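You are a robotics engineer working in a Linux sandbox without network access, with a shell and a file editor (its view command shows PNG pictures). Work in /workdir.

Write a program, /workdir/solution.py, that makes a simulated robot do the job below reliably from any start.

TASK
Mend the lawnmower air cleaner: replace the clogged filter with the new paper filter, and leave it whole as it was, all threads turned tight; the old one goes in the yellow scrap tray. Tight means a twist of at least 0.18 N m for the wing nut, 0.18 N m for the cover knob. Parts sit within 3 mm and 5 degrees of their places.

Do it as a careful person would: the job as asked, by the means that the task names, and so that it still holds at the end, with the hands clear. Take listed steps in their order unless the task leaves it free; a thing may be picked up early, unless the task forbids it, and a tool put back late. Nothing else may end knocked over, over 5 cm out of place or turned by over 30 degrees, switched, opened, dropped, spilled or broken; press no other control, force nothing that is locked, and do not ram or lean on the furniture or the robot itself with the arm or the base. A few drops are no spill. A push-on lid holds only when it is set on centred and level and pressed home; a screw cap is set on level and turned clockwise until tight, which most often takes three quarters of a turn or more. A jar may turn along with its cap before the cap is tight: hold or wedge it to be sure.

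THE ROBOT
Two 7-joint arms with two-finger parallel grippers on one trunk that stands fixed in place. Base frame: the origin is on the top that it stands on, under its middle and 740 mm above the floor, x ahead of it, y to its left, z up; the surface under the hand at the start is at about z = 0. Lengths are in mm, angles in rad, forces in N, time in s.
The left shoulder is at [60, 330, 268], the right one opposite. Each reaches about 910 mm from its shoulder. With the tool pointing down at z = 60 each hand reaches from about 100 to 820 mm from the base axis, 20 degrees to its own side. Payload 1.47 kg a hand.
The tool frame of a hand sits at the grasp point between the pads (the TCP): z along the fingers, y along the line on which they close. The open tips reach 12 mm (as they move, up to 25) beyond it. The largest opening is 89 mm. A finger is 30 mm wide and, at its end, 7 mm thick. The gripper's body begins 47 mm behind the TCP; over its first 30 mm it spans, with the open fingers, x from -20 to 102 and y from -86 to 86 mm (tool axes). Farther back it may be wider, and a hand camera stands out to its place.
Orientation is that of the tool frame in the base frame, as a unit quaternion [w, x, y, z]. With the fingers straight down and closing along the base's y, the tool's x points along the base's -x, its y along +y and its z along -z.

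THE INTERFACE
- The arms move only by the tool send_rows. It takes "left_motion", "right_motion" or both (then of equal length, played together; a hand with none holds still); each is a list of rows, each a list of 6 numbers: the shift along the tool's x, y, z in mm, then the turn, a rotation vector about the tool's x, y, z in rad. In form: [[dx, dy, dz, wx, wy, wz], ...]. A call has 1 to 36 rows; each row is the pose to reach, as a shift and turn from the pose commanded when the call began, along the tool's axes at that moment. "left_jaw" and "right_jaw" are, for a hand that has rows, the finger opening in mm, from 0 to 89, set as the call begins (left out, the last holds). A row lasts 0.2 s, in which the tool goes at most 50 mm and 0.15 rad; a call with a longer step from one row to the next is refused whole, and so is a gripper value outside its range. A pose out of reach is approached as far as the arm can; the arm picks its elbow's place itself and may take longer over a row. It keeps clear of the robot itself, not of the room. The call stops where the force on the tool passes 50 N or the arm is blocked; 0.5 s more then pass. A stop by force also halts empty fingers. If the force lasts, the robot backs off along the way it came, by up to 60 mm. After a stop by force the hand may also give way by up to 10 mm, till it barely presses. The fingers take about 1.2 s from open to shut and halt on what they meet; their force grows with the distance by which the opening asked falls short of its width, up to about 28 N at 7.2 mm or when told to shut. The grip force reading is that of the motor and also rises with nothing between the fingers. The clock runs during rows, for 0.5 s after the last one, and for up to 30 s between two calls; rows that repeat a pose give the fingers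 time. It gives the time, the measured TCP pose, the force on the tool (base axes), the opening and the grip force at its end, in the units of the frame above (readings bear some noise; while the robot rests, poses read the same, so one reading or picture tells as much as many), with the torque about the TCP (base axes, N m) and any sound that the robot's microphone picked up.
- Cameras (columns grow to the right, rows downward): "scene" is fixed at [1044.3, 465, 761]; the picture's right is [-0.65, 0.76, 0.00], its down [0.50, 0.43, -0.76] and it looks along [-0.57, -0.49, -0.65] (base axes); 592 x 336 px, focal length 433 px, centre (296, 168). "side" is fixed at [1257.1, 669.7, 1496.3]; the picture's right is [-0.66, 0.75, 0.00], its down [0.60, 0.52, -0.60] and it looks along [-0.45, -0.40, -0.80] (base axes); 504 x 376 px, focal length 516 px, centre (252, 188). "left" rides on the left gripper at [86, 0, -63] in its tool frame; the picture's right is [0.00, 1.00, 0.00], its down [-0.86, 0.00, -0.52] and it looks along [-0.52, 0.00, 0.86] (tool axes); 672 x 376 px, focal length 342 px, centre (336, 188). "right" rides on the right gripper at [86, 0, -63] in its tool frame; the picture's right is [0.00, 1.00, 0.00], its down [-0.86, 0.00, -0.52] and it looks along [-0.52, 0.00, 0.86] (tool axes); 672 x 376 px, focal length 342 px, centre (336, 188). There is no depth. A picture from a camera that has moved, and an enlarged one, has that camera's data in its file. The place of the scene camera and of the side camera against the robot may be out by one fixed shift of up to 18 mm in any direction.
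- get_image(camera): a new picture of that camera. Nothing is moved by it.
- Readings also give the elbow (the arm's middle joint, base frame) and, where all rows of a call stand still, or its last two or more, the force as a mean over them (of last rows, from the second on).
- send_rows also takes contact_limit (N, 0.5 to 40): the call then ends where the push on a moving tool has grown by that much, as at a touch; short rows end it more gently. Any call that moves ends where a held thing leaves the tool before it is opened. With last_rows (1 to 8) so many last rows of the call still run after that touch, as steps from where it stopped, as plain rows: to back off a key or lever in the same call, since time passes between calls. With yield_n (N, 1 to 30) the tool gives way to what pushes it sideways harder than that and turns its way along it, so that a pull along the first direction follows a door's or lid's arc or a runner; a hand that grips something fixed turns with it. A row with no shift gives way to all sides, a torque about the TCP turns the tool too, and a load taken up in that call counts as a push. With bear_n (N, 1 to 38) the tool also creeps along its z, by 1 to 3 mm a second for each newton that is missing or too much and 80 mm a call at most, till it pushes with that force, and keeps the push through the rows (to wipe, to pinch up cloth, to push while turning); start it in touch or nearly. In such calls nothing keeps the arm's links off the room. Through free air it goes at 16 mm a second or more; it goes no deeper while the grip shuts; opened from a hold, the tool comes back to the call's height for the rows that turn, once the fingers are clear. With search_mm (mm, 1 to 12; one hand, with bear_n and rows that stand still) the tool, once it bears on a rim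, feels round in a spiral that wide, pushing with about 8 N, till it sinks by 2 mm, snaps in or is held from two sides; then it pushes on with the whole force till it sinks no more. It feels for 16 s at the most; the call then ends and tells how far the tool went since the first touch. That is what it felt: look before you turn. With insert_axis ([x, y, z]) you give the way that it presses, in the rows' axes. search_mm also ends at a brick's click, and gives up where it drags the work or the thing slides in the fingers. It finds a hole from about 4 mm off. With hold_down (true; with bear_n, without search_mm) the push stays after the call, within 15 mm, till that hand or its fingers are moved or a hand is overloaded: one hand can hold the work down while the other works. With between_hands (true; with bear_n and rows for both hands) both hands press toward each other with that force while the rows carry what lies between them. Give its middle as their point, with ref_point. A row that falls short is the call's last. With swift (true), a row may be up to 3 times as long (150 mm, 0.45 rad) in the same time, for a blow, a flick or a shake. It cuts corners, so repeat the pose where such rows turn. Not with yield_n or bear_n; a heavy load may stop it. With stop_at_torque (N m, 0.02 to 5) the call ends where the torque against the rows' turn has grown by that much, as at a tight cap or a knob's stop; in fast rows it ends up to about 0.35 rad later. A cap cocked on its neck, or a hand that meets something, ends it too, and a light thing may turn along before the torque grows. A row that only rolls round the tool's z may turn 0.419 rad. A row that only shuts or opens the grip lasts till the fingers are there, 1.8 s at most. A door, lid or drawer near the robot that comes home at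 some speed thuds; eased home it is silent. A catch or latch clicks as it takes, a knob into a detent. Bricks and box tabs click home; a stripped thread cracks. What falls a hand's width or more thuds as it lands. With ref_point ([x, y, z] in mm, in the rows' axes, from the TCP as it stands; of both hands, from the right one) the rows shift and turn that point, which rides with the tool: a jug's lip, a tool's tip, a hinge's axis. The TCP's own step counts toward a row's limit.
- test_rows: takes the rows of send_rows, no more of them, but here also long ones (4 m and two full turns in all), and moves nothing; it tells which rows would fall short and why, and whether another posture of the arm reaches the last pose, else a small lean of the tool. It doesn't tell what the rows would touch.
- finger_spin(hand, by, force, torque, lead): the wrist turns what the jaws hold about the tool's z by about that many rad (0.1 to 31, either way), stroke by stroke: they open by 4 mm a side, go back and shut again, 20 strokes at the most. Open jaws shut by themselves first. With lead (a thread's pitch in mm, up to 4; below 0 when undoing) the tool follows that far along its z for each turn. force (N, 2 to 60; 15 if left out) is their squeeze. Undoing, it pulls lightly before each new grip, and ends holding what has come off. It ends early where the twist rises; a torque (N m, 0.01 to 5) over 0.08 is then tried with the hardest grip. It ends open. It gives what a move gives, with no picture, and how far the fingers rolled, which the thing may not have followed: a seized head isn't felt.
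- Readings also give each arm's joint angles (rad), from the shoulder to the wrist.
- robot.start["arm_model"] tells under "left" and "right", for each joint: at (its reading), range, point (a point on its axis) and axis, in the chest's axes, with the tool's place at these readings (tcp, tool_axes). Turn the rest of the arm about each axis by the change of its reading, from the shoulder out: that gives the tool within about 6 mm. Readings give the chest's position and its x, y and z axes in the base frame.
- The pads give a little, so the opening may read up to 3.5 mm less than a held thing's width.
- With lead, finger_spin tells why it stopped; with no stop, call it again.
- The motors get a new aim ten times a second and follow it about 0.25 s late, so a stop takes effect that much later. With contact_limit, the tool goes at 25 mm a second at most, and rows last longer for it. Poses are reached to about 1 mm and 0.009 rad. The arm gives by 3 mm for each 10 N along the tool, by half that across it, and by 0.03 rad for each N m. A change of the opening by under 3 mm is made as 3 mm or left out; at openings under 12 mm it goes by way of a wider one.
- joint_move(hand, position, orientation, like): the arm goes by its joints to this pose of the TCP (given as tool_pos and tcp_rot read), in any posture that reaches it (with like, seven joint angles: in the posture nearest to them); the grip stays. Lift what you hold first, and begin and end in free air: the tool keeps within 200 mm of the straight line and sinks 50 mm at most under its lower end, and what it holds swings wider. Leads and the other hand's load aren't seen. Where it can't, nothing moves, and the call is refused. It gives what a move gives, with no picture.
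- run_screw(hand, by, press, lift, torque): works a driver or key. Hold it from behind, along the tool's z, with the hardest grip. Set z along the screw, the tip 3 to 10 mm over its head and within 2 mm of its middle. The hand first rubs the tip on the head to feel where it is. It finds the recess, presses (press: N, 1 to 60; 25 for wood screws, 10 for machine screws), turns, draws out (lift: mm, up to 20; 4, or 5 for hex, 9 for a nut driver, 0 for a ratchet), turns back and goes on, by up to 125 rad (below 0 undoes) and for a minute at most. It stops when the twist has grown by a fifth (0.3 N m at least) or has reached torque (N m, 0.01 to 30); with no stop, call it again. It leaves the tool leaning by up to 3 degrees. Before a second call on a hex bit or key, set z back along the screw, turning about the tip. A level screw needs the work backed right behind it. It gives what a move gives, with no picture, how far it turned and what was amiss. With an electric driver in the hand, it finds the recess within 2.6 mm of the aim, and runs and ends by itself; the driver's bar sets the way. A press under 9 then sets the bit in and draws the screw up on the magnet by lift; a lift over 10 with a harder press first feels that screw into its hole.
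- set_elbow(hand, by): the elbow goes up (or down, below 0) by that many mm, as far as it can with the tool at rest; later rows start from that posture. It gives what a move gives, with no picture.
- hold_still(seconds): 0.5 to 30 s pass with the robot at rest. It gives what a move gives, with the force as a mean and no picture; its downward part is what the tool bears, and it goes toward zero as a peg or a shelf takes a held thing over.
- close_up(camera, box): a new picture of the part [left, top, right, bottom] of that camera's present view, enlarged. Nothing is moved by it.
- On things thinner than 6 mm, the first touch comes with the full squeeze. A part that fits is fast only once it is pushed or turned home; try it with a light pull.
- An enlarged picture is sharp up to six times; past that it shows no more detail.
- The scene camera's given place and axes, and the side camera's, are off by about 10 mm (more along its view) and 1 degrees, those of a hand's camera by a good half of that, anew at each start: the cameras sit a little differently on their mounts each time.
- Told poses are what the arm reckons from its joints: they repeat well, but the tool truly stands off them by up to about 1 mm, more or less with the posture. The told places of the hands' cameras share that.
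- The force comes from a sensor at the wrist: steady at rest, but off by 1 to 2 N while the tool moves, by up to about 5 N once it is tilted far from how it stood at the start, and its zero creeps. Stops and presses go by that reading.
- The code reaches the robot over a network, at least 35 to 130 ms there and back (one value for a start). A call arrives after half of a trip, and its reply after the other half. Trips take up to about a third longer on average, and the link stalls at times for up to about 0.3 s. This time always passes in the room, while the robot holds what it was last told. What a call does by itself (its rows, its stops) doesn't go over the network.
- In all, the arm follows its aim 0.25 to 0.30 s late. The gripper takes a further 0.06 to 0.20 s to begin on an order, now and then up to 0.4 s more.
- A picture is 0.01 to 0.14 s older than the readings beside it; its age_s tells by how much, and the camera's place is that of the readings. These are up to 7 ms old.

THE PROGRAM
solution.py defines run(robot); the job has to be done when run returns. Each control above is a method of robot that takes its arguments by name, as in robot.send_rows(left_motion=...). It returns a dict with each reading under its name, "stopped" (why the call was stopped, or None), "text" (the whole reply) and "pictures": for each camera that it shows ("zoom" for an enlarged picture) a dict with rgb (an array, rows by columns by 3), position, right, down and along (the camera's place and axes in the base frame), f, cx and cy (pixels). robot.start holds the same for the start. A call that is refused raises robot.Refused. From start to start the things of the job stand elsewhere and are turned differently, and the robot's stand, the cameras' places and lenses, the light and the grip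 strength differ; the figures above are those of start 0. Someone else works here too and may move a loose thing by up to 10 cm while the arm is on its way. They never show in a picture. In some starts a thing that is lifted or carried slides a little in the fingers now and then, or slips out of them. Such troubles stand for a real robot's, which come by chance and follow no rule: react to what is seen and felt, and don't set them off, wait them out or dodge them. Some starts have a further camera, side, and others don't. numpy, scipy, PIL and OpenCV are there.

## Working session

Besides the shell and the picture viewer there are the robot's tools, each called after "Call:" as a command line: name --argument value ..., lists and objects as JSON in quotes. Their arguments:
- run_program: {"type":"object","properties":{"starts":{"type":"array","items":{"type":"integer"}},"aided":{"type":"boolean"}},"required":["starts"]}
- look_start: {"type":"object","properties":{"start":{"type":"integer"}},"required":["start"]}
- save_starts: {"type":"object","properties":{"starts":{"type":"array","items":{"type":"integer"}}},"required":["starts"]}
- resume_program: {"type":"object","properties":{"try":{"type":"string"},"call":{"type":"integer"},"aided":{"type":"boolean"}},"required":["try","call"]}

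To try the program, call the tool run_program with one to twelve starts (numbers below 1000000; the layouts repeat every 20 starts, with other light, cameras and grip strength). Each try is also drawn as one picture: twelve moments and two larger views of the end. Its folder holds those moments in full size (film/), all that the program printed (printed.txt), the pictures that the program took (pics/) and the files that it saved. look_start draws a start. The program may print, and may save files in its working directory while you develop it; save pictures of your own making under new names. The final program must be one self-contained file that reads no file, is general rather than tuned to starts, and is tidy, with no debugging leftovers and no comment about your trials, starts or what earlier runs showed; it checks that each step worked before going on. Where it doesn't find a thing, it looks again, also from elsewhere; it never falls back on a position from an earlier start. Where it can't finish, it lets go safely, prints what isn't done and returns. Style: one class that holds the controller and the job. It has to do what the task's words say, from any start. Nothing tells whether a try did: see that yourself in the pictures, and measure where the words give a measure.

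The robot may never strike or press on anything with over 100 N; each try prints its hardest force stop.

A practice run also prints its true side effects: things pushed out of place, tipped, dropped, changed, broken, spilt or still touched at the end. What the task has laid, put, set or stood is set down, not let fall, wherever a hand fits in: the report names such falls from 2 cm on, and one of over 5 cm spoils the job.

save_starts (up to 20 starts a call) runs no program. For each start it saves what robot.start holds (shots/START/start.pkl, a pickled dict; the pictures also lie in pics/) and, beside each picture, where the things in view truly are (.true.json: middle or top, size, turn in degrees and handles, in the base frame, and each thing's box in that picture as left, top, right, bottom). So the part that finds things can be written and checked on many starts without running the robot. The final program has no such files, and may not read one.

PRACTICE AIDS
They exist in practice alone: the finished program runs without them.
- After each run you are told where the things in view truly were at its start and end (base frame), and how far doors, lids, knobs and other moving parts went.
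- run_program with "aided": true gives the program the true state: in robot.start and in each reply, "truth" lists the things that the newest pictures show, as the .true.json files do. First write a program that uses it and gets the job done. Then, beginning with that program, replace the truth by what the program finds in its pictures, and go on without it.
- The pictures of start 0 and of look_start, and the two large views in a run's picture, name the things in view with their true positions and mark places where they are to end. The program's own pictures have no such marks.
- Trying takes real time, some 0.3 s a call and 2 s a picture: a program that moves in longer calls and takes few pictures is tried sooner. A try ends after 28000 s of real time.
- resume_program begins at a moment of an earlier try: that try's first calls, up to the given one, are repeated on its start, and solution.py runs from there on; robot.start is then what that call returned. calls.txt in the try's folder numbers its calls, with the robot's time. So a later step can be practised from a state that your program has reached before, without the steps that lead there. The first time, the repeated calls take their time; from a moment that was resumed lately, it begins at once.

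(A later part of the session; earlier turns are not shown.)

```bash
cd /workdir && cp job2.py job2_p35.py && cat job2.py dbg2.py > solution.py && wc -l job2.py && cat job2.py | sed -n 1,420p
```

```text
1433 job2.py
"""Replace the filter of a lawnmower air cleaner.

Lengths are in mm and angles in rad. A thing's pose is (x, y, heading, tip, floor): where its middle
is, how it is turned, how far its axis is tipped from upright, and the height that it rests on.
A hand's roll is its turn about the tool's axis, counted from "camera pointing away from the shoulder".
"""
import contextlib
import itertools

import cv2
import numpy as np
from scipy.optimize import minimize
from scipy.spatial.transform import Rotation

PI = np.pi
UP = np.array([0.0, 0.0, 1.0])
DOWN = np.diag([1.0, -1.0, -1.0])
HANDS = ("left", "right")
OTHER = {"left": "right", "right": "left"}


def wrap(angle):
    return (angle + PI) % (2 * PI) - PI


def turn(heading, tip=0.0):
    """Rotation by tip about y, then by heading about z."""
    c, s, ct, st = np.cos(heading), np.sin(heading), np.cos(tip), np.sin(tip)
    return np.array([[c * ct, -s, c * st], [s * ct, c, s * st], [-st, 0, ct]])


def at(xy, z):
    return np.array([xy[0], xy[1], z], float)


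def lathe(*rings):
    """Points on a solid of revolution, from (radius, height) pairs."""
    a = np.linspace(0, 2 * PI, 32, endpoint=False)
    return np.concatenate([np.column_stack([r * np.cos(a), r * np.sin(a), 0 * a + z]) for r, z in rings])


def block(xs, ys, zs):
    return np.array([(x, y, z) for x in xs for y in ys for z in zs], float)


# seat: height of its foot on the carburettor; rest: how high over the seat it stops when merely put on the stud;
# width: where it is gripped for fitting; pitch: of its thread; tips: how far its axis can be from upright once it has fallen.
PARTS = {
    "old filter": dict(radius=28, height=52, seat=78, rest=0, width=56, opening=74, tips=[0.22, PI / 2]),
    "new filter": dict(radius=28, height=52, seat=78, rest=0, width=56, opening=78, tips=[0.22, PI / 2, PI]),
    "nut": dict(radius=17, height=14, seat=130, rest=7.5, width=15.6, opening=46, pitch=1.25, tips=[PI / 2, -PI / 2, 2.29, PI]),
    "cover": dict(radius=38.5, height=82, seat=72, rest=0, width=47.6, opening=68, tips=[0.2, PI / 2, PI]),
    "knob": dict(radius=17, height=19, seat=154, rest=4.6, width=33.5, opening=48, pitch=1.0, tips=[0.42, PI / 2]),
}
# Ways to grip a part, the one for fitting it first: the jaws' directions, how high on it they pinch, and its width there.
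RING, ENDS = lathe((1, 0)), np.array([UP, -UP])
GRIPS = {
    "old filter": [(RING, 45, 56), (ENDS, 26, 52)],
    "new filter": [(RING, 41, 56), (ENDS, 26, 52)],
    "nut": [(RING[::16], 7, 15.6), (RING[8::16], 8, 34), (ENDS, 7, 14), (RING[2::4], 7, 32)],
    "cover": [(RING, 76, 47.6), (RING[::2], 20, 76.5), (RING[::2], 45, 76.5)],
    "knob": [(RING, 9.5, 33.5), (ENDS, 9.5, 19)],
}
BASE, STUD_TOP = 78, 168  # heights of the stud's foot and top
PERCH = 60  # what rests higher than this is up on the carburettor
FINGER = 24  # from the TCP to the fingertips
CLEAR = 2.3  # how far the fingertips stay above what a low part stands on
TOPPLE = 0.95  # a low part that is let go more tipped than this does not fall upright
TIGHT = 0.32  # N m, well over the least that is asked
PLAIN_POSTURE = np.array([0.5, -0.43, 0.0, 1.98, 0.0, 1.59, 0.0])  # joint angles: elbow up, fingers down

# What things look like: a colour, and convex pieces with how much of that colour each shows.
FILTER = [(1, lathe((28, 0), (28, 5))), (0, lathe((27, 5), (27, 46.2))), (1, lathe((28, 46.2), (28, 52))),
          (1, lathe((28, 52))), (0, lathe((4.4, 52.1))), (0, lathe((12, -0.1)))]
SHAPES = {
    "old filter": ("red", FILTER),
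    "new filter": ("red", FILTER),
    "nut": ("grey", [(0.6, lathe((8.1, 0), (8.1, 6.7))), (1, lathe((8.1, 6.7))), (0.3, lathe((4.2, 6.8))),
                     *[(value, block((-1.7, 1.7), (7 * s, 16.4 * s), zs))
                       for s in (-1, 1) for value, zs in ((0.6, (3, 12)), (1, (11.5, 12.6)))]]),
    "cover": ("red", [(1, lathe((38.1, 0), (38.1, 59), (35.3, 62.8))), (1, lathe((35.3, 62.8))),
                      (1, lathe((24.1, 62.8), (24.1, 80), (23.1, 82))), (1, lathe((23.1, 82))),
                      (0, lathe((3.4, 82.1))), (0, lathe((35.5, -0.1)))]),
    "knob": ("black", [(1, lathe((16.6, 0), (16.6, 16.7))), (1, lathe((16.6, 16.7), (3, 19)))]),
    "carburettor": ("green", [(1, block((-95, 95), (-69.5, 69.5), (0, 9.6))), (0, lathe((41, 70), (41, 76)))]),
    "stud": ("grey", [(0.6, lathe((r, low), (r, high)))
                      for r, low, high in ((4, 0, 48), (4, 52, 60), (2.5, 60, 76), (2.5, 76, 90))]),
    "tray": ("yellow", [(1, np.vstack([block((-70, 70), (-50, 50), [0]), block((-75, 75), (-55, 55), [35])]))]),
    "leaflet": ("white", [(1, np.vstack([block(np.linspace(-210, 210, 9), [141 * s - 96], [265 * s])
                                         for s in np.linspace(0, 1, 7)]))]),
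}
CORNERS = {name: np.vstack([points for _, points in pieces]) for name, (_, pieces) in SHAPES.items()}
CORNERS["nut"] = np.vstack([CORNERS["nut"], block((-2, 2), (-17, 17), [14])])
SIZES = {name: np.ptp(points, axis=0).max() for name, points in CORNERS.items()}
# The rest of the carburettor: bracket, barrel, bowl, filter base and stud; and the label on its plate.
PLATE = 12
BODY = [block((58, 76), (-29, 29), (PLATE, 72)), block((-15, 60), (-14, 14), (32, 68)), lathe((16, 14), (16, 40)) + (35, 0, 0),
        lathe((43, 68), (43, 78)), lathe((6, 78), (6, STUD_TOP))]
LABEL = block((-52, 52), (-68, -45), [PLATE])
TRAY_WALLS = [block(xs, ys, (10, 37)) for s in (-1, 1) for xs, ys in (((-76, 76), (50 * s, 57 * s)), ((70 * s, 77 * s), (-56, 56)))]
EASEL = np.vstack([CORNERS["leaflet"], block(np.linspace(-216, 216, 9), (-96, 0, 100), [0])])
MAST = [lathe((50, 0), (50, 90)), block((-115, 76), (-35, 35), (85, 110)), lathe(*[(22, z) for z in range(100, 700, 60)])]
BENCH = np.stack(np.meshgrid(np.arange(-150, 1000, 10.0), np.arange(-800, 800, 10.0), indexing="ij"), axis=-1)


class Job:
    """The controller and the job. A step that goes wrong raises RuntimeError and is tried again."""

    def __init__(self, robot):
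        self.robot = robot
        self.state = dict(robot.start)
        chest = np.array(robot.start["chest position"])
        self.shoulder = {hand: chest + robot.start["arm_model"][hand]["point"][1] for hand in HANDS}
        self.aim = {hand: self.tool(hand) for hand in HANDS}  # the poses last commanded
        self.mount = {hand: np.zeros(6) for hand in HANDS}  # each camera's shift and turn from its told place
        self.main = self.hand = "right"  # the hand that works on the stud, and the hand in use
        self.stack = ["old filter", "nut", "cover", "knob"]  # what is on the stud, from below
        self.places = {}  # poses of the other things
        self.unsure = {}  # parts that may have fallen or been pushed, and where they were then
        self.astray = None  # a part on the stud that may sit there askew or loose, after a mishap
        self.squeezing = False
        self.held = None
        self.width = 0.0  # the opening at which it is held
        self.grip = None  # the held part's foot and axes in the tool frame
        self.true_grip = False  # whether it is held as was meant, and not just somehow
        self.regrips = 0  # how often it has been set down to get that grip; other grips are tried as this grows
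        self.searches = 0  # how often a part has been sought since one was last lifted
        self.released = {}  # the tool's orientation when each part was set down
        self.missed = []  # tool poses from which a part could not be seen, gripped or set down
        self.first_views = []  # the bench before any part was moved
        self.wood = np.zeros(BENCH.shape[:2])  # evidence that the bench is bare
        self.wall = np.zeros(2), 1000.0  # its normal and its distance from the origin

    # ---- Arm geometry

    def tool(self, hand):
        w, x, y, z = self.state[hand + "_tcp_rot"]
        return np.array(self.state[hand + "_tool_pos"], float), Rotation.from_quat([x, y, z, w]).as_matrix()

    def tool_at(self, angles):
        """The pose of the hand in use at these joint angles."""
        model = {key: np.array(value) for key, value in self.robot.start["arm_model"][self.hand].items()}
        p, R = model["tcp"], model["tool_axes"].T
        for point, swing in zip(model["point"][::-1], (model["axis"] * (angles - model["at"])[:, None])[::-1]):
            swing = Rotation.from_rotvec(swing).as_matrix()
            p, R = point + swing @ (p - point), swing @ R
        return p + self.state["chest position"], R

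    def azimuth(self, hand, p):
        return np.arctan2(p[..., 1] - self.shoulder[hand][1], p[..., 0] - self.shoulder[hand][0])

    def radius(self, hand, p):
        return np.linalg.norm(p[..., :2] - self.shoulder[hand][:2], axis=-1)

    def axes(self, hand, p, roll, z=-UP):
        x = turn(self.azimuth(hand, p - 200 * z) - roll)[:, 0]
        x = x - x @ z / (1 - z[2]) * (z - UP)
        return np.column_stack([x, np.cross(z, x), z])

    def roll(self, hand, p, R):
        x, z = R[..., 0], R[..., 2]
        level = x + x[..., 2:] / (1 - z[..., 2:]) * z
        return wrap(self.azimuth(hand, p - 200 * z) - np.arctan2(level[..., 1], level[..., 0]))

    def stretch(self, hand, p, z=-UP):
        """Distance from shoulder to wrist, which can be 649 at the most."""
        out = p - 247 * z - self.shoulder[hand]
        along = (out * z).sum(axis=-1)
        return np.hypot(np.sqrt(np.maximum((out ** 2).sum(axis=-1) - along ** 2, 0)) - 76, along)

    def tilt_for(self, hand, p):
        """The least outward tilt with which the hand reaches p, or None."""
        for tilt in (0, 0.15, 0.3, 0.45, 0.6):
            if self.radius(hand, p) > 200 and self.stretch(hand, p, turn(self.azimuth(hand, p), -tilt) @ -UP) < 630:
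                return tilt
        return None

    # ---- Free space

    def wall_gap(self, p):
        return self.wall[1] - p[..., :2] @ self.wall[0]

    def columns(self, but=None):
        """Obstacles as upright columns (x, y, radius, bottom, top)."""
        columns = [(0, 0, 48, 0, 90), (30, 0, 42, 85, 105), (-70, 0, 42, 0, 125), (0, 0, 20, 0, 900)]
        for hand in HANDS:
            columns += [(*self.shoulder[hand][:2], *size) for size in ((64, 0, 14), (56, 0, 900), (95, 170, 380))]
        for name, pose in self.places.items():
            if name == "leaflet":
                local = [(u, v, 14, 0, min(265, (v + 100) * 1.9))
                         for u in np.linspace(-200, 200, 17) for v in (-86, -66, -46, -20, 10, 45, 85)]
            elif name == "tray":
                local = [(u, v, 4, 0, 35) for u in np.linspace(-72, 72, 11) for v in np.linspace(-52, 52, 8)
                         if abs(u) > 70 or abs(v) > 50] + [(u, 0, 50, 0, 4) for u in (-22, 22)]
            elif name == "carburettor":
                local = [(u, v, 25, 0, PLATE - 2) for u in (-72, -24, 24, 72) for v in (-47, 0, 47)]
                local += [(68, v, 10, 0, 72) for v in (-21, -7, 7, 21)] + [(52, 0, 18, 28, 68), (35, 0, 16, 0, 64), (35, -25, 10, 42, 52)]
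                local += [(0, 0, 17, 30, 76), (0, -22, 9, 38, 54), (0, 0, 42, 68, 76), (0, 0, 8, 76, STUD_TOP)]
                local += [(0, 0, PARTS[n]["radius"], 72, PARTS[n]["seat"] + PARTS[n]["height"]) for n in self.stack if n != but]
            else:
                points = np.vstack(self.solids(name, pose))
                local = [(0, 0, np.linalg.norm(points[:, :2] - pose[:2], axis=1).max(), 0, points[:, 2].max())] * (name != but)
            columns += [(*(pose[:2] + turn(pose[2])[:2, :2] @ (u, v)), *size) for u, v, *size in local]
        return np.array(columns, float)

    def balls(self, opening, carried=False):
        """The hand, and what it carries, as balls (x, y, z, radius) in the tool frame."""
        gap, tip = opening / 2, 25 - 13 * (opening / 89) ** 3
        balls = [(0, 0, -125, 45), (0, 0, -185, 48), (0, 0, -247, 60), (86, 0, -66, 20), (55, 0, -85, 18), (-50, 0, -100, 27),
                 (0, -48, -150, 14)]
        for s in (-1, 1):
            balls += [(x, s * (gap + 3), tip - 6, 6) for x in (-9, 0, 9)] + [(x, s * (gap + 6), -3, 9) for x in (-7, 7)]
            balls += [(0, s * (gap + 11), -24, 16), (0, s * (gap + 21), -55, 20), (0, s * 25, -80, 32)]
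        if carried:
            (foot, axes), r, h = self.grip, PARTS[self.held]["radius"], PARTS[self.held]["height"]
            points = np.vstack([lathe((0.6 * r, z))[::4] for z in (0.3 * r, h - 0.3 * r)] + [[0, 0, 0.3 * r]])
            balls += [(*point, 0.45 * r) for point in foot + points @ axes.T]
        return np.array(balls, float)

    def gaps(self, P, R, balls, columns):
        """For each tool pose and ball: its centre, and its distance from the nearest column."""
        centres = P[:, None] + np.einsum("nij,bj->nbi", R, balls[:, :3])
        x, y, z = centres.astype(np.float32).transpose(2, 0, 1)[..., None]
        cx, cy, r, bottom, top = columns.astype(np.float32).T
        across, above = np.hypot(x - cx, y - cy) - r, np.maximum(z - top, bottom - z)
        gap = np.hypot(np.maximum(across, 0), np.maximum(above, 0)) + np.minimum(np.maximum(across, above), 0)
        return centres, gap.min(axis=2) - balls[:, 3]

    def strain(self, hand, P, R, opening, but=None):
        """A cost for each tool pose: near 0 if it is roomy and easy to reach, over 20 if it won't do."""
        balls, columns, knuckle = self.balls(opening), self.columns(but), min(65, opening / 2 + 30)
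        swept = [(x, y, -55 - back, 20) for x, y in ((86, 0), (0, knuckle), (0, -knuckle)) for back in (40, 80)]  # going in and out
        balls = np.vstack([balls, swept])
        centres, gap = self.gaps(P, R, balls, columns)
        gap = np.minimum(gap, np.minimum(self.wall_gap(centres) + 10, 800 - abs(centres[..., 1])) - balls[:, 3])
        gap = np.where(balls[:, 2] < -40, np.minimum(gap, centres[..., 2] - balls[:, 3]) - 5, gap)
        cost = (2 * np.exp(-np.maximum(gap, -40) / 4) + 0.1 * np.exp(-np.maximum(gap, 0) / 30)).sum(axis=1)
        z, roll = R[..., 2], self.roll(hand, P, R)
        lean = np.arccos(np.clip(-z[:, 2], -1, 1))
        cost += lean + 100 * np.maximum(0, abs(roll) - 2.3 + 0.5 * np.minimum(lean, 0.6))
        cost += np.maximum(0, np.maximum(self.stretch(hand, P, z), self.stretch(hand, P - 50 * z, z)) - 632)
        cost += 0.5 * np.maximum(0, 200 - self.radius(hand, P - 247 * z))
        outward = (self.radius(hand, P) - self.radius(hand, P - 100 * z)) / 100
        cost += 4 * np.maximum(0, outward - 0.35) * (self.radius(hand, P) < 680)  # the wrist may flip over
        cost += 0.3 * np.maximum(0, 230 - self.radius(OTHER[hand], P - 247 * z))
        cost += 0.3 * np.maximum(0, 160 - self.radius(OTHER[hand], P + 86 * R[..., 0] - 63 * z))
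        cost += 0.5 * np.maximum(0, 130 - self.wall_gap(P - 322 * z))  # the wrist, once the hand has backed off
        aside = np.cross(self.shoulder[hand] + 250 * UP - P + 247 * z, z)
        aside /= np.linalg.norm(aside, axis=1)[:, None]
        housing = P - 247 * z + 76 * np.cross(z, aside) + 55 * aside  # of the wrist's motor
        cost += 0.5 * np.maximum(0, 60 - self.gaps(housing, R, np.zeros((1, 4)), columns[columns[:, 4] < 300])[1][:, 0])
        if hand == self.hand:  # else the hand in use will make way
            other, wrist = self.aim[OTHER[hand]][0], P - 247 * z
            arm = [P, P - 120 * z] + [wrist + share * (self.shoulder[hand] + 400 * UP - wrist) for share in (0, 0.2, 0.4)]
            cost += 0.3 * np.maximum(0, 190 - np.min([np.hypot(np.linalg.norm((q - other)[:, :2], axis=1),
                                                               2 * np.maximum(0, other[2] - 30 - q[:, 2])) for q in arm], axis=0))
        for p, S in self.missed:
            cost += 6 * (np.linalg.norm(P - p, axis=1) < 50) * (np.einsum("nij,ij->n", R, S) > 2.9)
        return cost + 0.03 * abs(roll - self.roll(hand, *self.aim[hand]))

    def meets_other(self, poses):
        """Whether these poses take the hand in use too near the other one."""
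        (p, R), balls = self.aim[OTHER[self.hand]], self.balls(89)
        (x, y, z), r = (p + balls[:, :3] @ R.T).T, balls[:, 3]
        P, R = map(np.array, zip(self.aim[self.hand], *poses))
        gap = self.gaps(P, R, self.balls(89, bool(self.held)), np.column_stack([x, y, r, z - r, z + r]))[1].min(axis=1)
        return gap.min() < min(15, gap[0] - 1)

    def free_spots(self, name, hands):
        """A few (cost, place) pairs on the bare bench where these hands can set the part down."""
        grid, columns = BENCH.reshape(-1, 2), self.columns(name)
        room = np.linalg.norm(grid[:, None] - columns[:, :2], axis=2) - columns[:, 2] - 35 * (columns[:, 4] > 70)
        bare = 10 * cv2.distanceTransform((self.wood > 0.2).astype(np.uint8), cv2.DIST_L2, 5).ravel()
        room = np.minimum.reduce([room.min(axis=1), bare + 10, self.wall_gap(grid) - 120]) - PARTS[name]["radius"]
        cost = np.linalg.norm(grid - self.places["carburettor"][:2], axis=1) + 6 * np.maximum(0, 60 - room) + 30 * np.maximum(0, 25 - room)
        cost += 8 * np.maximum(0, 170 - grid[:, 0]) + 3 * np.maximum(0, abs(grid[:, 1]) - 330)
        for hand in hands:
            r = self.radius(hand, grid)
            cost += 5 * np.maximum(0, np.maximum(280 - r, r - 590))
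            cost += 5 * np.maximum(0, 260 - self.radius(OTHER[hand], grid))
        cost += 5 * np.maximum(0, 240 - np.linalg.norm(grid - self.aim[OTHER[self.hand]][0][:2], axis=1))
        spots = []
        for _ in range(6):
            best = np.argmin(cost)
            spots.append((cost[best] / 150, at(grid[best], 0)))
            cost[np.linalg.norm(grid - grid[best], axis=1) < 70] = np.inf
        return [(cost - spots[0][0], spot) for cost, spot in spots]

    def shun(self, spot):
        """Set nothing down here again."""
        self.wood[np.linalg.norm(BENCH - spot[:2], axis=2) < 30] = -1

    # ---- Moving

    def order(self, control, **arguments):
        reply = getattr(self.robot, control)(**arguments)
        self.state.update(reply)
        return reply

    def rows(self, poses):
        (p0, R0), rows = self.aim[self.hand], [np.zeros(6)]
        for p, R in poses:
            swing = Rotation.from_matrix(R0.T @ R).as_rotvec()
            if np.linalg.norm(swing - rows[-1][3:]) > PI:  # past half a turn: go on the same way round
                swing *= 1 - 2 * PI / np.linalg.norm(swing)
            rows.append(np.append(R0.T @ (p - p0), swing))
        return {self.hand + "_motion": np.round(rows[1:], 5).tolist()}

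    def play(self, poses, jaw=None, **limits):
        """Take the hand in use through these poses; returns why it stopped short, or None."""
        steps = []
        for (p, R), (q, S) in zip([self.aim[self.hand]] + poses, poses):
            swing, shift = Rotation.from_matrix(R.T @ S).as_rotvec(), np.linalg.norm(q - p)
            only_rolls = shift < 0.95 and np.linalg.norm(swing[:2]) < 0.03
            n = int(max(shift / 49, np.linalg.norm(swing) / (0.41 if only_rolls else 0.148))) + 1
            steps += [(p + (q - p) * i / n, R @ Rotation.from_rotvec(swing * i / n).as_matrix()) for i in range(1, n + 1)]
        if jaw is not None:
            limits[self.hand + "_jaw"], self.squeezing = float(jaw), jaw == 0
        for i in range(0, len(steps), 36):
            reply = self.order("send_rows", **self.rows(steps[i:i + 36]), **limits)
            p, R = steps[i:i + 36][-1]
            self.aim[self.hand] = at(p, self.tool(self.hand)[0][2]) if "bear_n" in limits else p, R
            if reply["stopped"] or "out of reach" in reply["text"]:
                self.aim[self.hand] = self.tool(self.hand)
                if "left the tool" in reply["text"]:
                    raise RuntimeError(f"the {self.held} slipped out of the fingers")
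                return reply["stopped"] or "a pose was out of reach"
        return None

    def route(self, way, R, step):
        """Poses through the points of a way, turning to R on its longest level leg and keeping within reach."""
        hand = self.hand
        start, R0 = self.aim[hand]
        ends = np.array([[self.roll(hand, start, R0), *R0[:, 2]], [self.roll(hand, way[-1], R), *R[:, 2]]])
        farthest = max(638, self.stretch(hand, start, R0[:, 2]) + 1, self.stretch(hand, way[-1], R[:, 2]) + 1)
        spans = [np.linalg.norm((b - a)[:2]) for a, b in zip([start] + way, way)]
        turning = int(np.argmax(spans)) if max(spans) > 5 else (len(way) - 1) // 2
        t, poses = np.linspace(0, 1, 100), []
        for leg, end in enumerate(way):
            line = start + np.outer(t, end - start)
            attitude = ends[0] + np.outer(np.clip(t + leg - turning, 0, 1), ends[1] - ends[0])
            roll, z = attitude[:, 0], attitude[:, 1:] / np.linalg.norm(attitude[:, 1:], axis=1)[:, None]
            for centre, keep in ((np.zeros(2), 190), (self.shoulder[OTHER[hand]][:2], 290), (self.shoulder[hand][:2], 300)):
                out = line[:, :2] - centre
                r = np.linalg.norm(out, axis=1)
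                line[:, :2] += out * np.maximum(0, np.minimum(r[0] + t * (r[-1] - r[0]), keep) / r - 1)[:, None]
            for _ in range(3):
                line[:, :2] -= out / r[:, None] * np.maximum(0, self.stretch(hand, line, z) - farthest)[:, None]
            swing = np.hypot(np.diff(np.unwrap(self.azimuth(hand, line - 200 * z)) - roll), np.linalg.norm(np.diff(z, axis=0), axis=1))
            limit = 0.38 if np.linalg.norm(end - start) < 2 and z[:, 2].max() < -0.9998 else 0.135
            rows = np.append(0, np.cumsum(np.maximum(np.linalg.norm(np.diff(line, axis=0), axis=1) / step, swing / limit) + 1e-9))
            n = int(np.ceil(rows[-1]))
            for done in np.append(np.arange(0.5, n), n) / n if n > 1 else [1]:
                v = np.array([np.interp(done * rows[-1], rows, c) for c in np.column_stack([line, roll, z]).T])
                poses.append((v[:3], self.axes(hand, v[:3], v[3], v[4:] / np.linalg.norm(v[4:]))))
            start = end
        return poses

    def travel(self, way, R=None, jaw=None, step=None):
        """Follow a way through free air; if something stops the arm, it backs off and that goal is shunned from then on."""
        hand, start = self.hand, self.aim[self.hand]
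        poses = self.route(way, start[1] if R is None else R, step or (25 if self.held else 45))
        if self.meets_other(poses):
            self.missed.append(poses[-1])
            raise RuntimeError("the other hand is in the way")
        at_a_time = 8 if self.wall_gap(self.shoulder[hand]) < 450 else len(poses)
        for i in range(0, len(poses), at_a_time):
            self.mind_elbow()
            stop = self.play(poses[i:i + at_a_time], jaw)
            if stop:
                self.missed.append(poses[-1])
                if "out of reach" in stop:
                    self.go_home()
                else:
                    p, R = self.aim[hand]
                    done = np.argmin([np.linalg.norm(q - p) + 100 * np.linalg.norm(S - R) for q, S in poses])
                    self.play(([start] + poses[:done])[:-6:-1])
                raise RuntimeError(stop)
        (p, R), (q, S) = self.aim[hand], self.tool(hand)
        self.aim[hand] = p + 0.4 * (q - p), Rotation.from_rotvec(0.4 * Rotation.from_matrix(S @ R.T).as_rotvec()).as_matrix() @ R

    def mind_elbow(self):
        """Swing the elbow away from the wall when it has drifted near it."""
        hand, shoulder = self.hand, self.shoulder[self.hand]
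        p, R = self.aim[hand]
        side = turn(self.azimuth(hand, p))[:, 1]
        side = side * np.sign(self.wall_gap(shoulder + side) - self.wall_gap(shoulder))
        wrist = p - 247 * R[:, 2] - shoulder
        for _ in range(3):
            elbow = np.array(self.state[hand + "_elbow"])
            away, bend = (elbow - shoulder) @ side, np.linalg.norm(np.cross(elbow - shoulder, wrist)) / np.linalg.norm(wrist)
            if self.wall_gap(elbow) > (220 if away < 0 else 280) or away > min(120, 0.7 * bend):
                return
            self.order("set_elbow", hand=hand, by=-30 if away > 0 else 60)

    def way_to(self, p, R, opening):
        """Up, across and down to p, as low as clears everything; first down, if the other hand is in the way up here."""
        start = self.aim[self.hand][0]
        columns = self.columns(self.held)
        balls = self.balls(max(opening, self.state[self.hand + "_gripper_width"]), bool(self.held))
        for lowest in (max(start[2], p[2]), p[2]):
            for z in np.arange(lowest, 900, 12):
                way = [at(start, z)] * int(abs(z - start[2]) > 1) + [at(p, z)] + [p] * int(z > p[2] + 1)
                poses = self.route(way, R, 25)
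                level = [pose for pose in poses if abs(pose[0][2] - z) < 1.1]
                centres, gap = self.gaps(*map(np.array, zip(*level)), balls, columns[columns[:, 4] < 300])
                if np.minimum(gap, centres[..., 2] - balls[:, 3]).min() > 14:
                    break
            if not self.meets_other(poses):
                break
        return way

    def hop(self, p, R, jaw=None):
        self.mind_wrist()
        if self.aim[self.hand][1][2, 2] > -0.88 and not self.reaches(p, R, 0):
            self.go_home()
        self.travel(self.way_to(p, R, jaw or 0), R, jaw)

    def mind_wrist(self):
        twist, bend = self.state[self.hand + "_joint angles"][4:6]
```

```bash
cd /workdir && sed -n 420,760p job2.py
```

```text
        twist, bend = self.state[self.hand + "_joint angles"][4:6]
        if abs(twist) > 1.9 or bend < 0:
            self.go_home()

    def go_home(self):
        """Rise, and take the arm by its joints to a plain posture, by way of others if it finds no direct way."""
        hand, (p, R) = self.hand, self.aim[self.hand]
        self.play(self.route([at(p, max(p[2], 330))], R, 30))
        for shares in np.random.default_rng(0).uniform(0, 1, (30, 7)) ** 2:
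            if self.take_posture(PLAIN_POSTURE):
                return
            between = shares * PLAIN_POSTURE + (1 - shares) * self.state[hand + "_joint angles"]
            p = self.tool_at(between)[0]
            if p[2] > 320 and self.wall_gap(p) > 200:
                self.take_posture(between)
        raise RuntimeError("the arm found no way back to a plain posture")

    def take_posture(self, angles):
        for q in np.linspace(self.state[self.hand + "_joint angles"], angles, 9)[1:]:
            p, R = self.tool_at(q)
            wrist = p - 247 * R[:, 2]
            if wrist[2] > 720 and self.wall_gap(wrist) < 350:  # the wall bears a shelf
                return False
        x, y, z, w = Rotation.from_matrix(R).as_quat()
        try:
            self.order("joint_move", hand=self.hand, position=p.tolist(), orientation=[w, x, y, z], like=angles.tolist())
        except self.robot.Refused:
            return False
        self.aim[self.hand] = self.tool(self.hand)
        return True

    def reaches(self, p, R, back):
        """Whether the arm can hop to `back` mm short of this pose and go in from there."""
        poses = self.route(self.way_to(p - back * R[:, 2], R, 0) + [p], R, 45)
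        some = poses[::-(len(poses) // 36 + 1)][::-1]
        return not self.meets_other(poses) and "fall short" not in self.robot.test_rows(**self.rows(some))["text"]

    def slide(self, target, limit, step=5):
        """Go straight to target, gently; returns whether something was touched on the way."""
        p, R = self.aim[self.hand]
        n = max(1, int(np.ceil(np.linalg.norm(target - p) / step)))
        stop = self.play([(p + (target - p) * i / n, R) for i in range(1, n + 1)], contact_limit=limit)
        if stop and "as was asked" not in stop:
            raise RuntimeError(stop)
        if stop:
            way = (target - p) / np.linalg.norm(target - p)
            self.aim[self.hand] = p + way * (way @ (self.tool(self.hand)[0] - p)), R
        return bool(stop)

    def twist(self, z, roll, step=0.38):
        """Poses that roll the hand on the stud's axis while it goes to height z."""
        p, R = self.aim[self.hand]
        first, stud = self.roll(self.hand, p, R), self.places["carburettor"]
        n = max(1, int(np.ceil(abs(roll - first) / step)))
        return [(at(stud, p[2] + (z - p[2]) * i / n), self.axes(self.hand, at(stud, z), first + (roll - first) * i / n))
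                for i in range(1, n + 1)]

    def jaws(self, opening):
        self.play([self.aim[self.hand]], opening)
        return self.state[self.hand + "_gripper_width"]

    def stow(self):
        """Put the hand in use out of the other one's way."""
        hand = self.hand
        side = np.sign(self.shoulder[hand][1])
        spots = [at(self.shoulder[hand] + r * turn(side * a)[:, 0], 400) for r in (340, 470) for a in np.arange(-0.4, 1.45, 0.2)]
        poses = [(p, self.axes(hand, p, roll)) for p in spots for roll in np.linspace(-2, 2, 9) if abs(p[1]) < 680]
        P, R = map(np.array, zip(*poses))
        cost = self.strain(hand, P, R, 89) + np.maximum(0, 190 - self.wall_gap(P)) / 10
        cost -= (np.linalg.norm(P[:, :2] - self.places["carburettor"][:2], axis=1) + self.radius(hand, P)) / 200
        self.hop(*poses[np.argmin(cost)], 89)
        if self.wall_gap(self.shoulder[hand]) > 450:
            self.order("set_elbow", hand=hand, by=150)

    def use(self, hand):
        if hand != self.hand:
            self.stow()
            self.hand = hand

    # ---- Seeing

    def view(self, picture, hand):
        """A picture with its camera, maps from -1 to 1 of each colour, and what of the robot is in the way."""
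        rgb = cv2.GaussianBlur(picture["rgb"].astype(np.float32), (0, 0), 0.9)
        r, g, b = np.log(rgb + 4).transpose(2, 0, 1)
        rg, gb, light = r - g, g - b, (r + g + b) / 3
        brown = (rg > 0.1) & (gb > 0.1) & (abs(rg - gb) < 0.35) & (light > 3)
        tint, cast, level = [np.median(m[brown]) for m in (r - b, gb - rg, light)] if brown.any() else (0.55, 0.0, 4.3)
        warm = (r - b) / tint
        around = cv2.medianBlur(np.clip(warm[::8, ::8] * 100, 45, 130).astype(np.uint8), 15) / 100
        plain = 0.22 + cast + rg - gb  # neither green nor yellow
        maps = dict(red=(rg - gb - 0.3) / 0.15, yellow=(gb - rg - 0.6) / 0.25, green=(0.22 * tint - rg) / 0.12,
                    grey=np.minimum((0.62 - warm / cv2.resize(around, rgb.shape[1::-1])) / 0.3, plain / 0.12),
                    black=np.minimum.reduce([(-1.9 - np.log(np.maximum(warm * np.exp(light - level), 0.02))) / 0.8,
                                             (plain + 0.05) / 0.15, (level + 0.4 - light) / 0.25]),
                    white=np.minimum((0.6 - abs(warm)) / 0.2, (light - level - 0.1) / 0.25))
        maps["wood"] = -np.maximum.reduce([(0.55 - warm) / 0.2, maps["yellow"], maps["red"], maps["green"]])
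        p, R = self.tool(hand)
        gap = self.state[hand + "_gripper_width"] / 2
        own = [p + np.vstack([block((-13, 13), (s * (gap - 2), s * (gap + 11)), [28 - 13 * (gap / 44.5) ** 3]),
                              block((-20, 20), (s * (gap - 2), s * (gap + 30)), [-35])]) @ R.T for s in (-1, 1)]
        for arm in HANDS:
            joints = [at(self.shoulder[arm], 0), self.shoulder[arm], np.array(self.state[arm + "_elbow"])]
            own += [np.vstack([lathe((45, -30), (r, 0), (45, 30))[::2] + q for q in np.linspace(a, b, 6)])
                    for r, a, b in zip((65, 85), joints, joints[1:])]
        return dict(hand=hand, rgb=rgb, position=np.array(picture["position"], float), f=picture["f"], own=own + MAST,
                    centre=np.array([picture["cx"], picture["cy"]]) - 0.5,
                    axes=np.array([picture[k] for k in ("right", "down", "along")], float),
                    maps={colour: np.clip(m, -1, 1).astype(np.float32) for colour, m in maps.items()})

    def look(self):
        return self.view(self.order("get_image", camera=self.hand)["pictures"][self.hand], self.hand)

    def project(self, view, points, mount=None):
        """Pixels and depths of points."""
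        mount = self.mount[view["hand"]] if mount is None else mount
        q = ((points - view["position"]) @ view["axes"].T - mount[:3]) @ cv2.Rodrigues(mount[3:])[0]
        return view["centre"] + view["f"] * q[..., :2] / np.maximum(q[..., 2:], 1), q[..., 2]

    def paint(self, canvas, pixels, value):
        if len(pixels) > 2:
            hull = cv2.convexHull(np.round(np.clip(pixels, -8000, 8000) * 16).astype(np.int32))
            cv2.fillConvexPoly(canvas, hull, value, shift=4)

    def stack_in_doubt(self):
        """Whether a large part has fallen on the stud, or is lost and may have."""
        return any(part and part not in self.places and "pitch" not in PARTS[part] for part in (*self.unsure, self.astray))

    def masked(self, view, *but):
        """The view with the robot and all known things masked out, but for the things named."""
        hidden = list(view["own"])
        for name, pose in self.places.items():
            local = []
            if name == "carburettor" and name not in but:
                local = BODY + [LABEL] * ("knob" not in but)
                hidden += [points for part in self.stack for points in self.solids(part, pose + (0, 0, 0, 0, PARTS[part]["seat"]))]
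            elif but == (name,) == ("carburettor",):
                local = [lathe((42, 76), (42, 190))] * self.stack_in_doubt()
            elif name == "tray":
                local = TRAY_WALLS * ("nut" in but)  # their gleam looks like metal
            elif name == "leaflet" and self.unsure:
                local = [EASEL]
            elif name not in (*but, *self.unsure):
                hidden += self.solids(name, pose)
            hidden += [points @ turn(pose[2]).T + at(pose, 0) for points in local]
        if self.held and view["hand"] == self.hand:
            (p, R), (foot, axes), part = self.tool(self.hand), self.grip, PARTS[self.held]
            hull = lathe((part["radius"] + 3, -6), (part["radius"] + 3, part["height"]))
            hidden.append(p + (foot + hull @ axes.T) @ R.T)
        seen = np.ones(view["rgb"].shape[:2], np.uint8)
        for points in hidden:
            pixels, depth = self.project(view, points)
            self.paint(seen, pixels[depth > 20], 0)
        return dict(view, seen=seen, maps={colour: m * seen for colour, m in view["maps"].items()})

    def frame(self, name, pose):
        """The foot and the axes of a thing that rests at this pose."""
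        R, points = turn(pose[2], pose[3]), CORNERS[name]
        if name == "nut" and abs(pose[3]) == PI / 2:  # it rolls onto one wing or the other
            R = R @ turn(0.37 * np.sign(pose[3]))
        return at(pose[:2] - R[:2, 2] * points[:, 2].max() / 2, pose[4] - (points @ R[2]).min()), R

    def solids(self, name, pose):
        foot, R = self.frame(name, pose)
        return [foot + points @ R.T for _, points in SHAPES[name][1]]

    def pieces(self, name, pose):
        """(colour, amount of it, points) for each piece of a thing and of what shows with it on the stud."""
        group = {name: pose}
        if name == "carburettor":
            shown = self.stack[self.stack.index("cover"):] if "cover" in self.stack else self.stack[:1]
            group.update({part: [*pose[:4], PARTS[part]["seat"]] for part in shown}, stud=[*pose[:4], BASE])
        elif pose[4] >= PERCH:
            group.update(stud=[*self.places["carburettor"][:4], BASE])
        return [(SHAPES[part][0], value, points) for part, place in group.items()
                for (value, _), points in zip(SHAPES[part][1], self.solids(part, place))]

    def likeness(self, view, colour, pieces):
        """How well a colour fills the pieces' outline and ends at it, from -1 to 1."""
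        shown = []
        for own, value, points in sorted(pieces, key=lambda piece: -np.linalg.norm(piece[2].mean(axis=0) - view["position"])):
            pixels, depth = self.project(view, points)
            shown.append((value * (own == colour), pixels[depth > 20]))
        corners = np.concatenate([pixels for value, pixels in shown if value])
        if len(corners) < 3:
            return 0.0
        size = np.array(view["seen"].shape[::-1])
        low, high = np.maximum(corners.min(axis=0), -size / 2), np.minimum(corners.max(axis=0), 1.5 * size)
        if (np.minimum(high, size) <= np.maximum(low, 0)).any():
            return 0.0
        zoom = 72 / (high - low).max()
        origin = (low + high) / 2 - 47.5 / zoom
        mask = np.zeros((192, 192), np.uint8)
        for value, pixels in shown:
            self.paint(mask, (pixels - origin) * 2 * zoom + 0.5, int(255 * value))
        mask = cv2.resize(mask, (96, 96), interpolation=cv2.INTER_AREA) / np.float32(255)
        blur = cv2.GaussianBlur(mask, (0, 0), 3.5)
        patch = cv2.warpAffine(view["maps"][colour], zoom * np.column_stack([np.eye(2), -origin]), (96, 96))
        inner, outer = mask * (1.04 - blur), (1 - mask) * blur
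        return float((inner * patch).sum() / (inner.sum() + 1) - (outer * patch).sum() / (outer.sum() + 1)) / 2

    def round(self, name, pose):
        return name in PARTS and name != "nut" and abs(np.sin(pose[3])) < 0.1

    def match(self, views, name, seeds, tries):
        """The (likeness, pose) pairs reached from the most promising seeds, best first."""
        colours = [SHAPES[name][0]] + ["red"] * (name == "carburettor" and bool(self.stack) and not self.stack_in_doubt())

        def cost(pose):
            pieces = self.pieces(name, pose)
            return -sum(self.likeness(view, colour, pieces) for view in views for colour in colours) / len(colours)

        def climb(seed):
            n = 2 if self.round(name, seed) else 3
            steps = np.diag([SIZES[name] / 14, SIZES[name] / 14, 0.15, 0, 0])[:n]
            best = minimize(lambda x: cost(seed + x @ steps), np.zeros(n), method="Nelder-Mead",
                            options=dict(initial_simplex=np.eye(n + 1, n, -1), xatol=0.03, fatol=1, maxfev=120))
            return -best.fun, seed + best.x @ steps

        results = [climb(seed) for seed in sorted(seeds, key=cost)[:tries]]
        pose = results[0][1] if results else None
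        if "filter" in name and results and pose[3] == PI / 2:  # either of its red ends may have been taken for the other
            length = np.append(46.5 * turn(pose[2])[:, 0], (0, 0))
            results.append(climb(min(pose + length, pose - length, key=cost)))
        return sorted(results, key=lambda result: -result[0])[:tries]

    def edges(self, view, name, pose, reach):
        """Points of the visible outlines, their normals in the picture, the best edge near each and its strength."""
        seen = cv2.erode(view["seen"], np.ones((7, 7)), borderValue=0)
        marks = []
        for _, _, points in sorted(self.pieces(name, pose), key=lambda piece: np.linalg.norm(piece[2].mean(axis=0) - view["position"])):
            pixels = np.clip(self.project(view, points)[0], -2000, 2000)
            ring = cv2.convexHull(pixels.astype(np.float32), returnPoints=False)[:, 0]
            ring = np.append(ring, ring[0])
            sides = np.diff(pixels[ring], axis=0)
            run = np.append(0, np.cumsum(np.linalg.norm(sides, axis=1) + 1e-6))
            t = np.arange(0.5, run[-1], np.clip(run[-1] / 60, 2, 8))
            spots = np.column_stack([np.interp(t, run, c) for c in points[ring].T])
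            normals = (sides / np.diff(run)[:, None])[np.searchsorted(run, t) - 1] @ [[0, 1], [-1, 0]]
            on = self.project(view, spots)[0]
            u, v = np.clip(np.round(on), 0, np.array(seen.shape[::-1]) - 1).astype(int).T
            marks.append(np.hstack([spots, normals, on])[seen[v, u] > 0])
            self.paint(seen, pixels, 0)
        spots, normals, on = np.split(np.concatenate(marks), [3, 5], axis=1)
        if not len(spots):
            return spots, normals, on, np.zeros(0)
        offsets = np.arange(-reach - 1, reach + 1.1, 0.25)
        lines = cv2.remap(view["rgb"], (on[:, None] + offsets[:, None] * normals[:, None]).astype(np.float32), None, cv2.INTER_CUBIC)
        step = np.linalg.norm(lines[:, 6:] - lines[:, :-6], axis=2)
        contrast = step / (step + 0.12 * np.linalg.norm(lines.mean(axis=1), axis=1)[:, None] + 4)
        crest = (step[:, 1:-1] >= step[:, 2:]) & (step[:, 1:-1] >= step[:, :-2])
        strength = crest * contrast[:, 1:-1] ** 2 * np.exp(-(offsets[4:-4] / reach) ** 2)
        return spots, normals, on + offsets[4:-4][strength.argmax(axis=1), None] * normals, strength.max(axis=1)

    def refine(self, views, name, pose, slack=10.0, calibrate=False):
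        """Fit outlines to the pictures' edges, and the camera's mount too if asked: (how well, pose)."""
        hand = views[0]["hand"]
        scale = np.array([slack, slack, 1e-3 if self.round(name, pose) else 0.5, 5, 5, 12, 0.008, 0.008, 0.008])[:9 if calibrate else 3]
        for reach in (9, 9, 7, 5, 4, 3, 2, 2) if calibrate else (5, 3, 2):
            marks = []
            for view in views:
                own = pose
                if reach > 5:
                    own = self.match([view], name, [pose + [*shift, 0, 0] for shift in block((-8, 0, 8), (-8, 0, 8), [0])], 1)[0][1]
                spots, *rest = self.edges(view, name, own, reach)
                marks.append((view, (spots - at(own, 0)) @ turn(own[2] - pose[2]), *rest))

            def misses(x):
                R, shift, mount = turn(x[2]), at(pose[:2] + x[:2], 0), x[3:] if calibrate else None
                return np.concatenate([((self.project(view, spots @ R.T + shift, mount)[0] - pixels) * normals).sum(axis=1)
                                       for view, spots, normals, pixels, _ in marks])

            weights = np.concatenate([mark[-1] for mark in marks])
            x = np.append(np.zeros(3), self.mount[hand])[:len(scale)]
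            for spread in (reach, reach / 2, reach / 3):
                miss = misses(x)
                slopes = np.column_stack([(misses(x + 0.01 * step) - miss) * 100 for step in np.diag(scale)])
                pull = slopes.T * weights / (1 + (miss / spread) ** 2) ** 2
                x = x - scale * np.linalg.solve(pull @ slopes + 3 * np.eye(len(x)), pull @ miss + 3 * x / scale)
            quality = (weights / (1 + misses(x) ** 2)).sum() / (len(weights) + 10)
            pose = pose + [*x[:3], 0, 0]
            if calibrate:
                self.mount[hand] = x[3:]
        return quality, pose

    def pinpoint(self, views, name, pose):
        starts = [pose + [x, y, a, 0, 0] for x, y in ((0, 0), (2.5, 0), (-2.5, 0), (0, 2.5), (0, -2.5))
                  for a in ((-0.3, 0, 0.3) if name == "nut" else [0])]
        return max((self.refine(views, name, start) for start in starts), key=lambda result: result[0])

    def from_above(self, view, image, z, grid):
        """What an image of the view shows at the points of a grid at height z."""
        pixels, depth = self.project(view, np.concatenate([grid, 0 * grid[..., :1] + z], axis=-1))
        pixels[depth < 20] = -9
        return cv2.remap(image, pixels.astype(np.float32), None, cv2.INTER_LINEAR)

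    def blobs(self, views, name, perch=0):
        """Places on the bench, or at the height of a perch, that show a patch of the thing's colour and size."""
        cell = max(2.5, SIZES[name] / 16)
        grid = np.stack(np.meshgrid(np.arange(-150, 1000, cell), np.arange(-800, 800, cell), indexing="ij"), axis=-1)
        z = 10 if name == "carburettor" else perch + 0.65 * CORNERS[name][:, 2].max()
        found = sum(np.maximum(0, self.from_above(view, view["maps"][SHAPES[name][0]], z, grid)) for view in views)
        spread = SIZES[name] / 4 / cell
        patches = cv2.GaussianBlur(found, (0, 0), spread) - cv2.GaussianBlur(found, (0, 0), 2.5 * spread)
        peaks = (patches == cv2.dilate(patches, np.ones((9, 9)))) & (patches > 0.01)
        if name != "leaflet":
            peaks &= (self.wall_gap(grid) > -10) & (np.linalg.norm(grid, axis=2) > 75)
        return grid[peaks][np.argsort(-patches[peaks])]

    def seeds(self, name, spot, perch=0):
        """Groups of like poses to try for a thing near a spot."""
        spots = spot + [(0, 0), (1, 0), (-1, 0), (0, 1), (0, -1)] * np.array(SIZES[name] / 5)
        floors, groups = np.full(5, perch), []
        for below, half, height in (("carburettor", (95, 70), PLATE), ("tray", (70, 50), 4)):
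            if name in PARTS and below in self.places and not perch:
                pose = self.places[below]
                floors += height * (abs((spots - pose[:2]) @ turn(pose[2])[:2, :2]) < half).all(axis=1)
        for tip in [0] + PARTS[name]["tips"] if name in self.unsure else [self.places[name][3] if name in self.places else 0]:
            headings = np.arange(6).reshape(1, 6) * PI / 6
            if tip % PI:
                headings = np.arange(12).reshape(4, 3) * PI / 6
            elif name == "leaflet":
                headings = np.arctan2(spot[1], spot[0] - 200) + headings - 2.9
            elif name == "carburettor" and name in self.places:
                headings = self.places[name][2] + headings - PI / 3
            elif name in PARTS and name != "nut":
                headings = [[0]]
            groups += [[np.array([*xy, heading, tip, floor]) for xy in spots for heading in group] for group in headings for floor in np.unique(floors)]
        return groups

    def novelty(self, views, name, spot):
        """Below 0 where something of a part's colour was all along. The nut, which mirrors what is near it, gets credit for being new."""
        grid, z = spot[:2] + np.mgrid[-1:1:25j, -1:1:25j].T * PARTS[name]["radius"], PARTS[name]["height"] / 2
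        colour = SHAPES[name][0]
        now, before = (np.median([np.maximum(0, self.from_above(view, view["maps"][shade], z, grid)).mean() for view in group
                                  if self.from_above(view, view["seen"], z, grid).mean() > 0.5] or [0.05])
                       for group, shade in ((views, colour), (self.first_views, colour.replace("black", "grey"))))
        if name == "nut":  # it fills no more than a third of the square around it
            return np.clip(1.5 * min(now, 0.6 - now) - 3 * before, -0.3, 0.3)
        return np.clip(1.5 * now - 3 * before, -0.3, 0)
```

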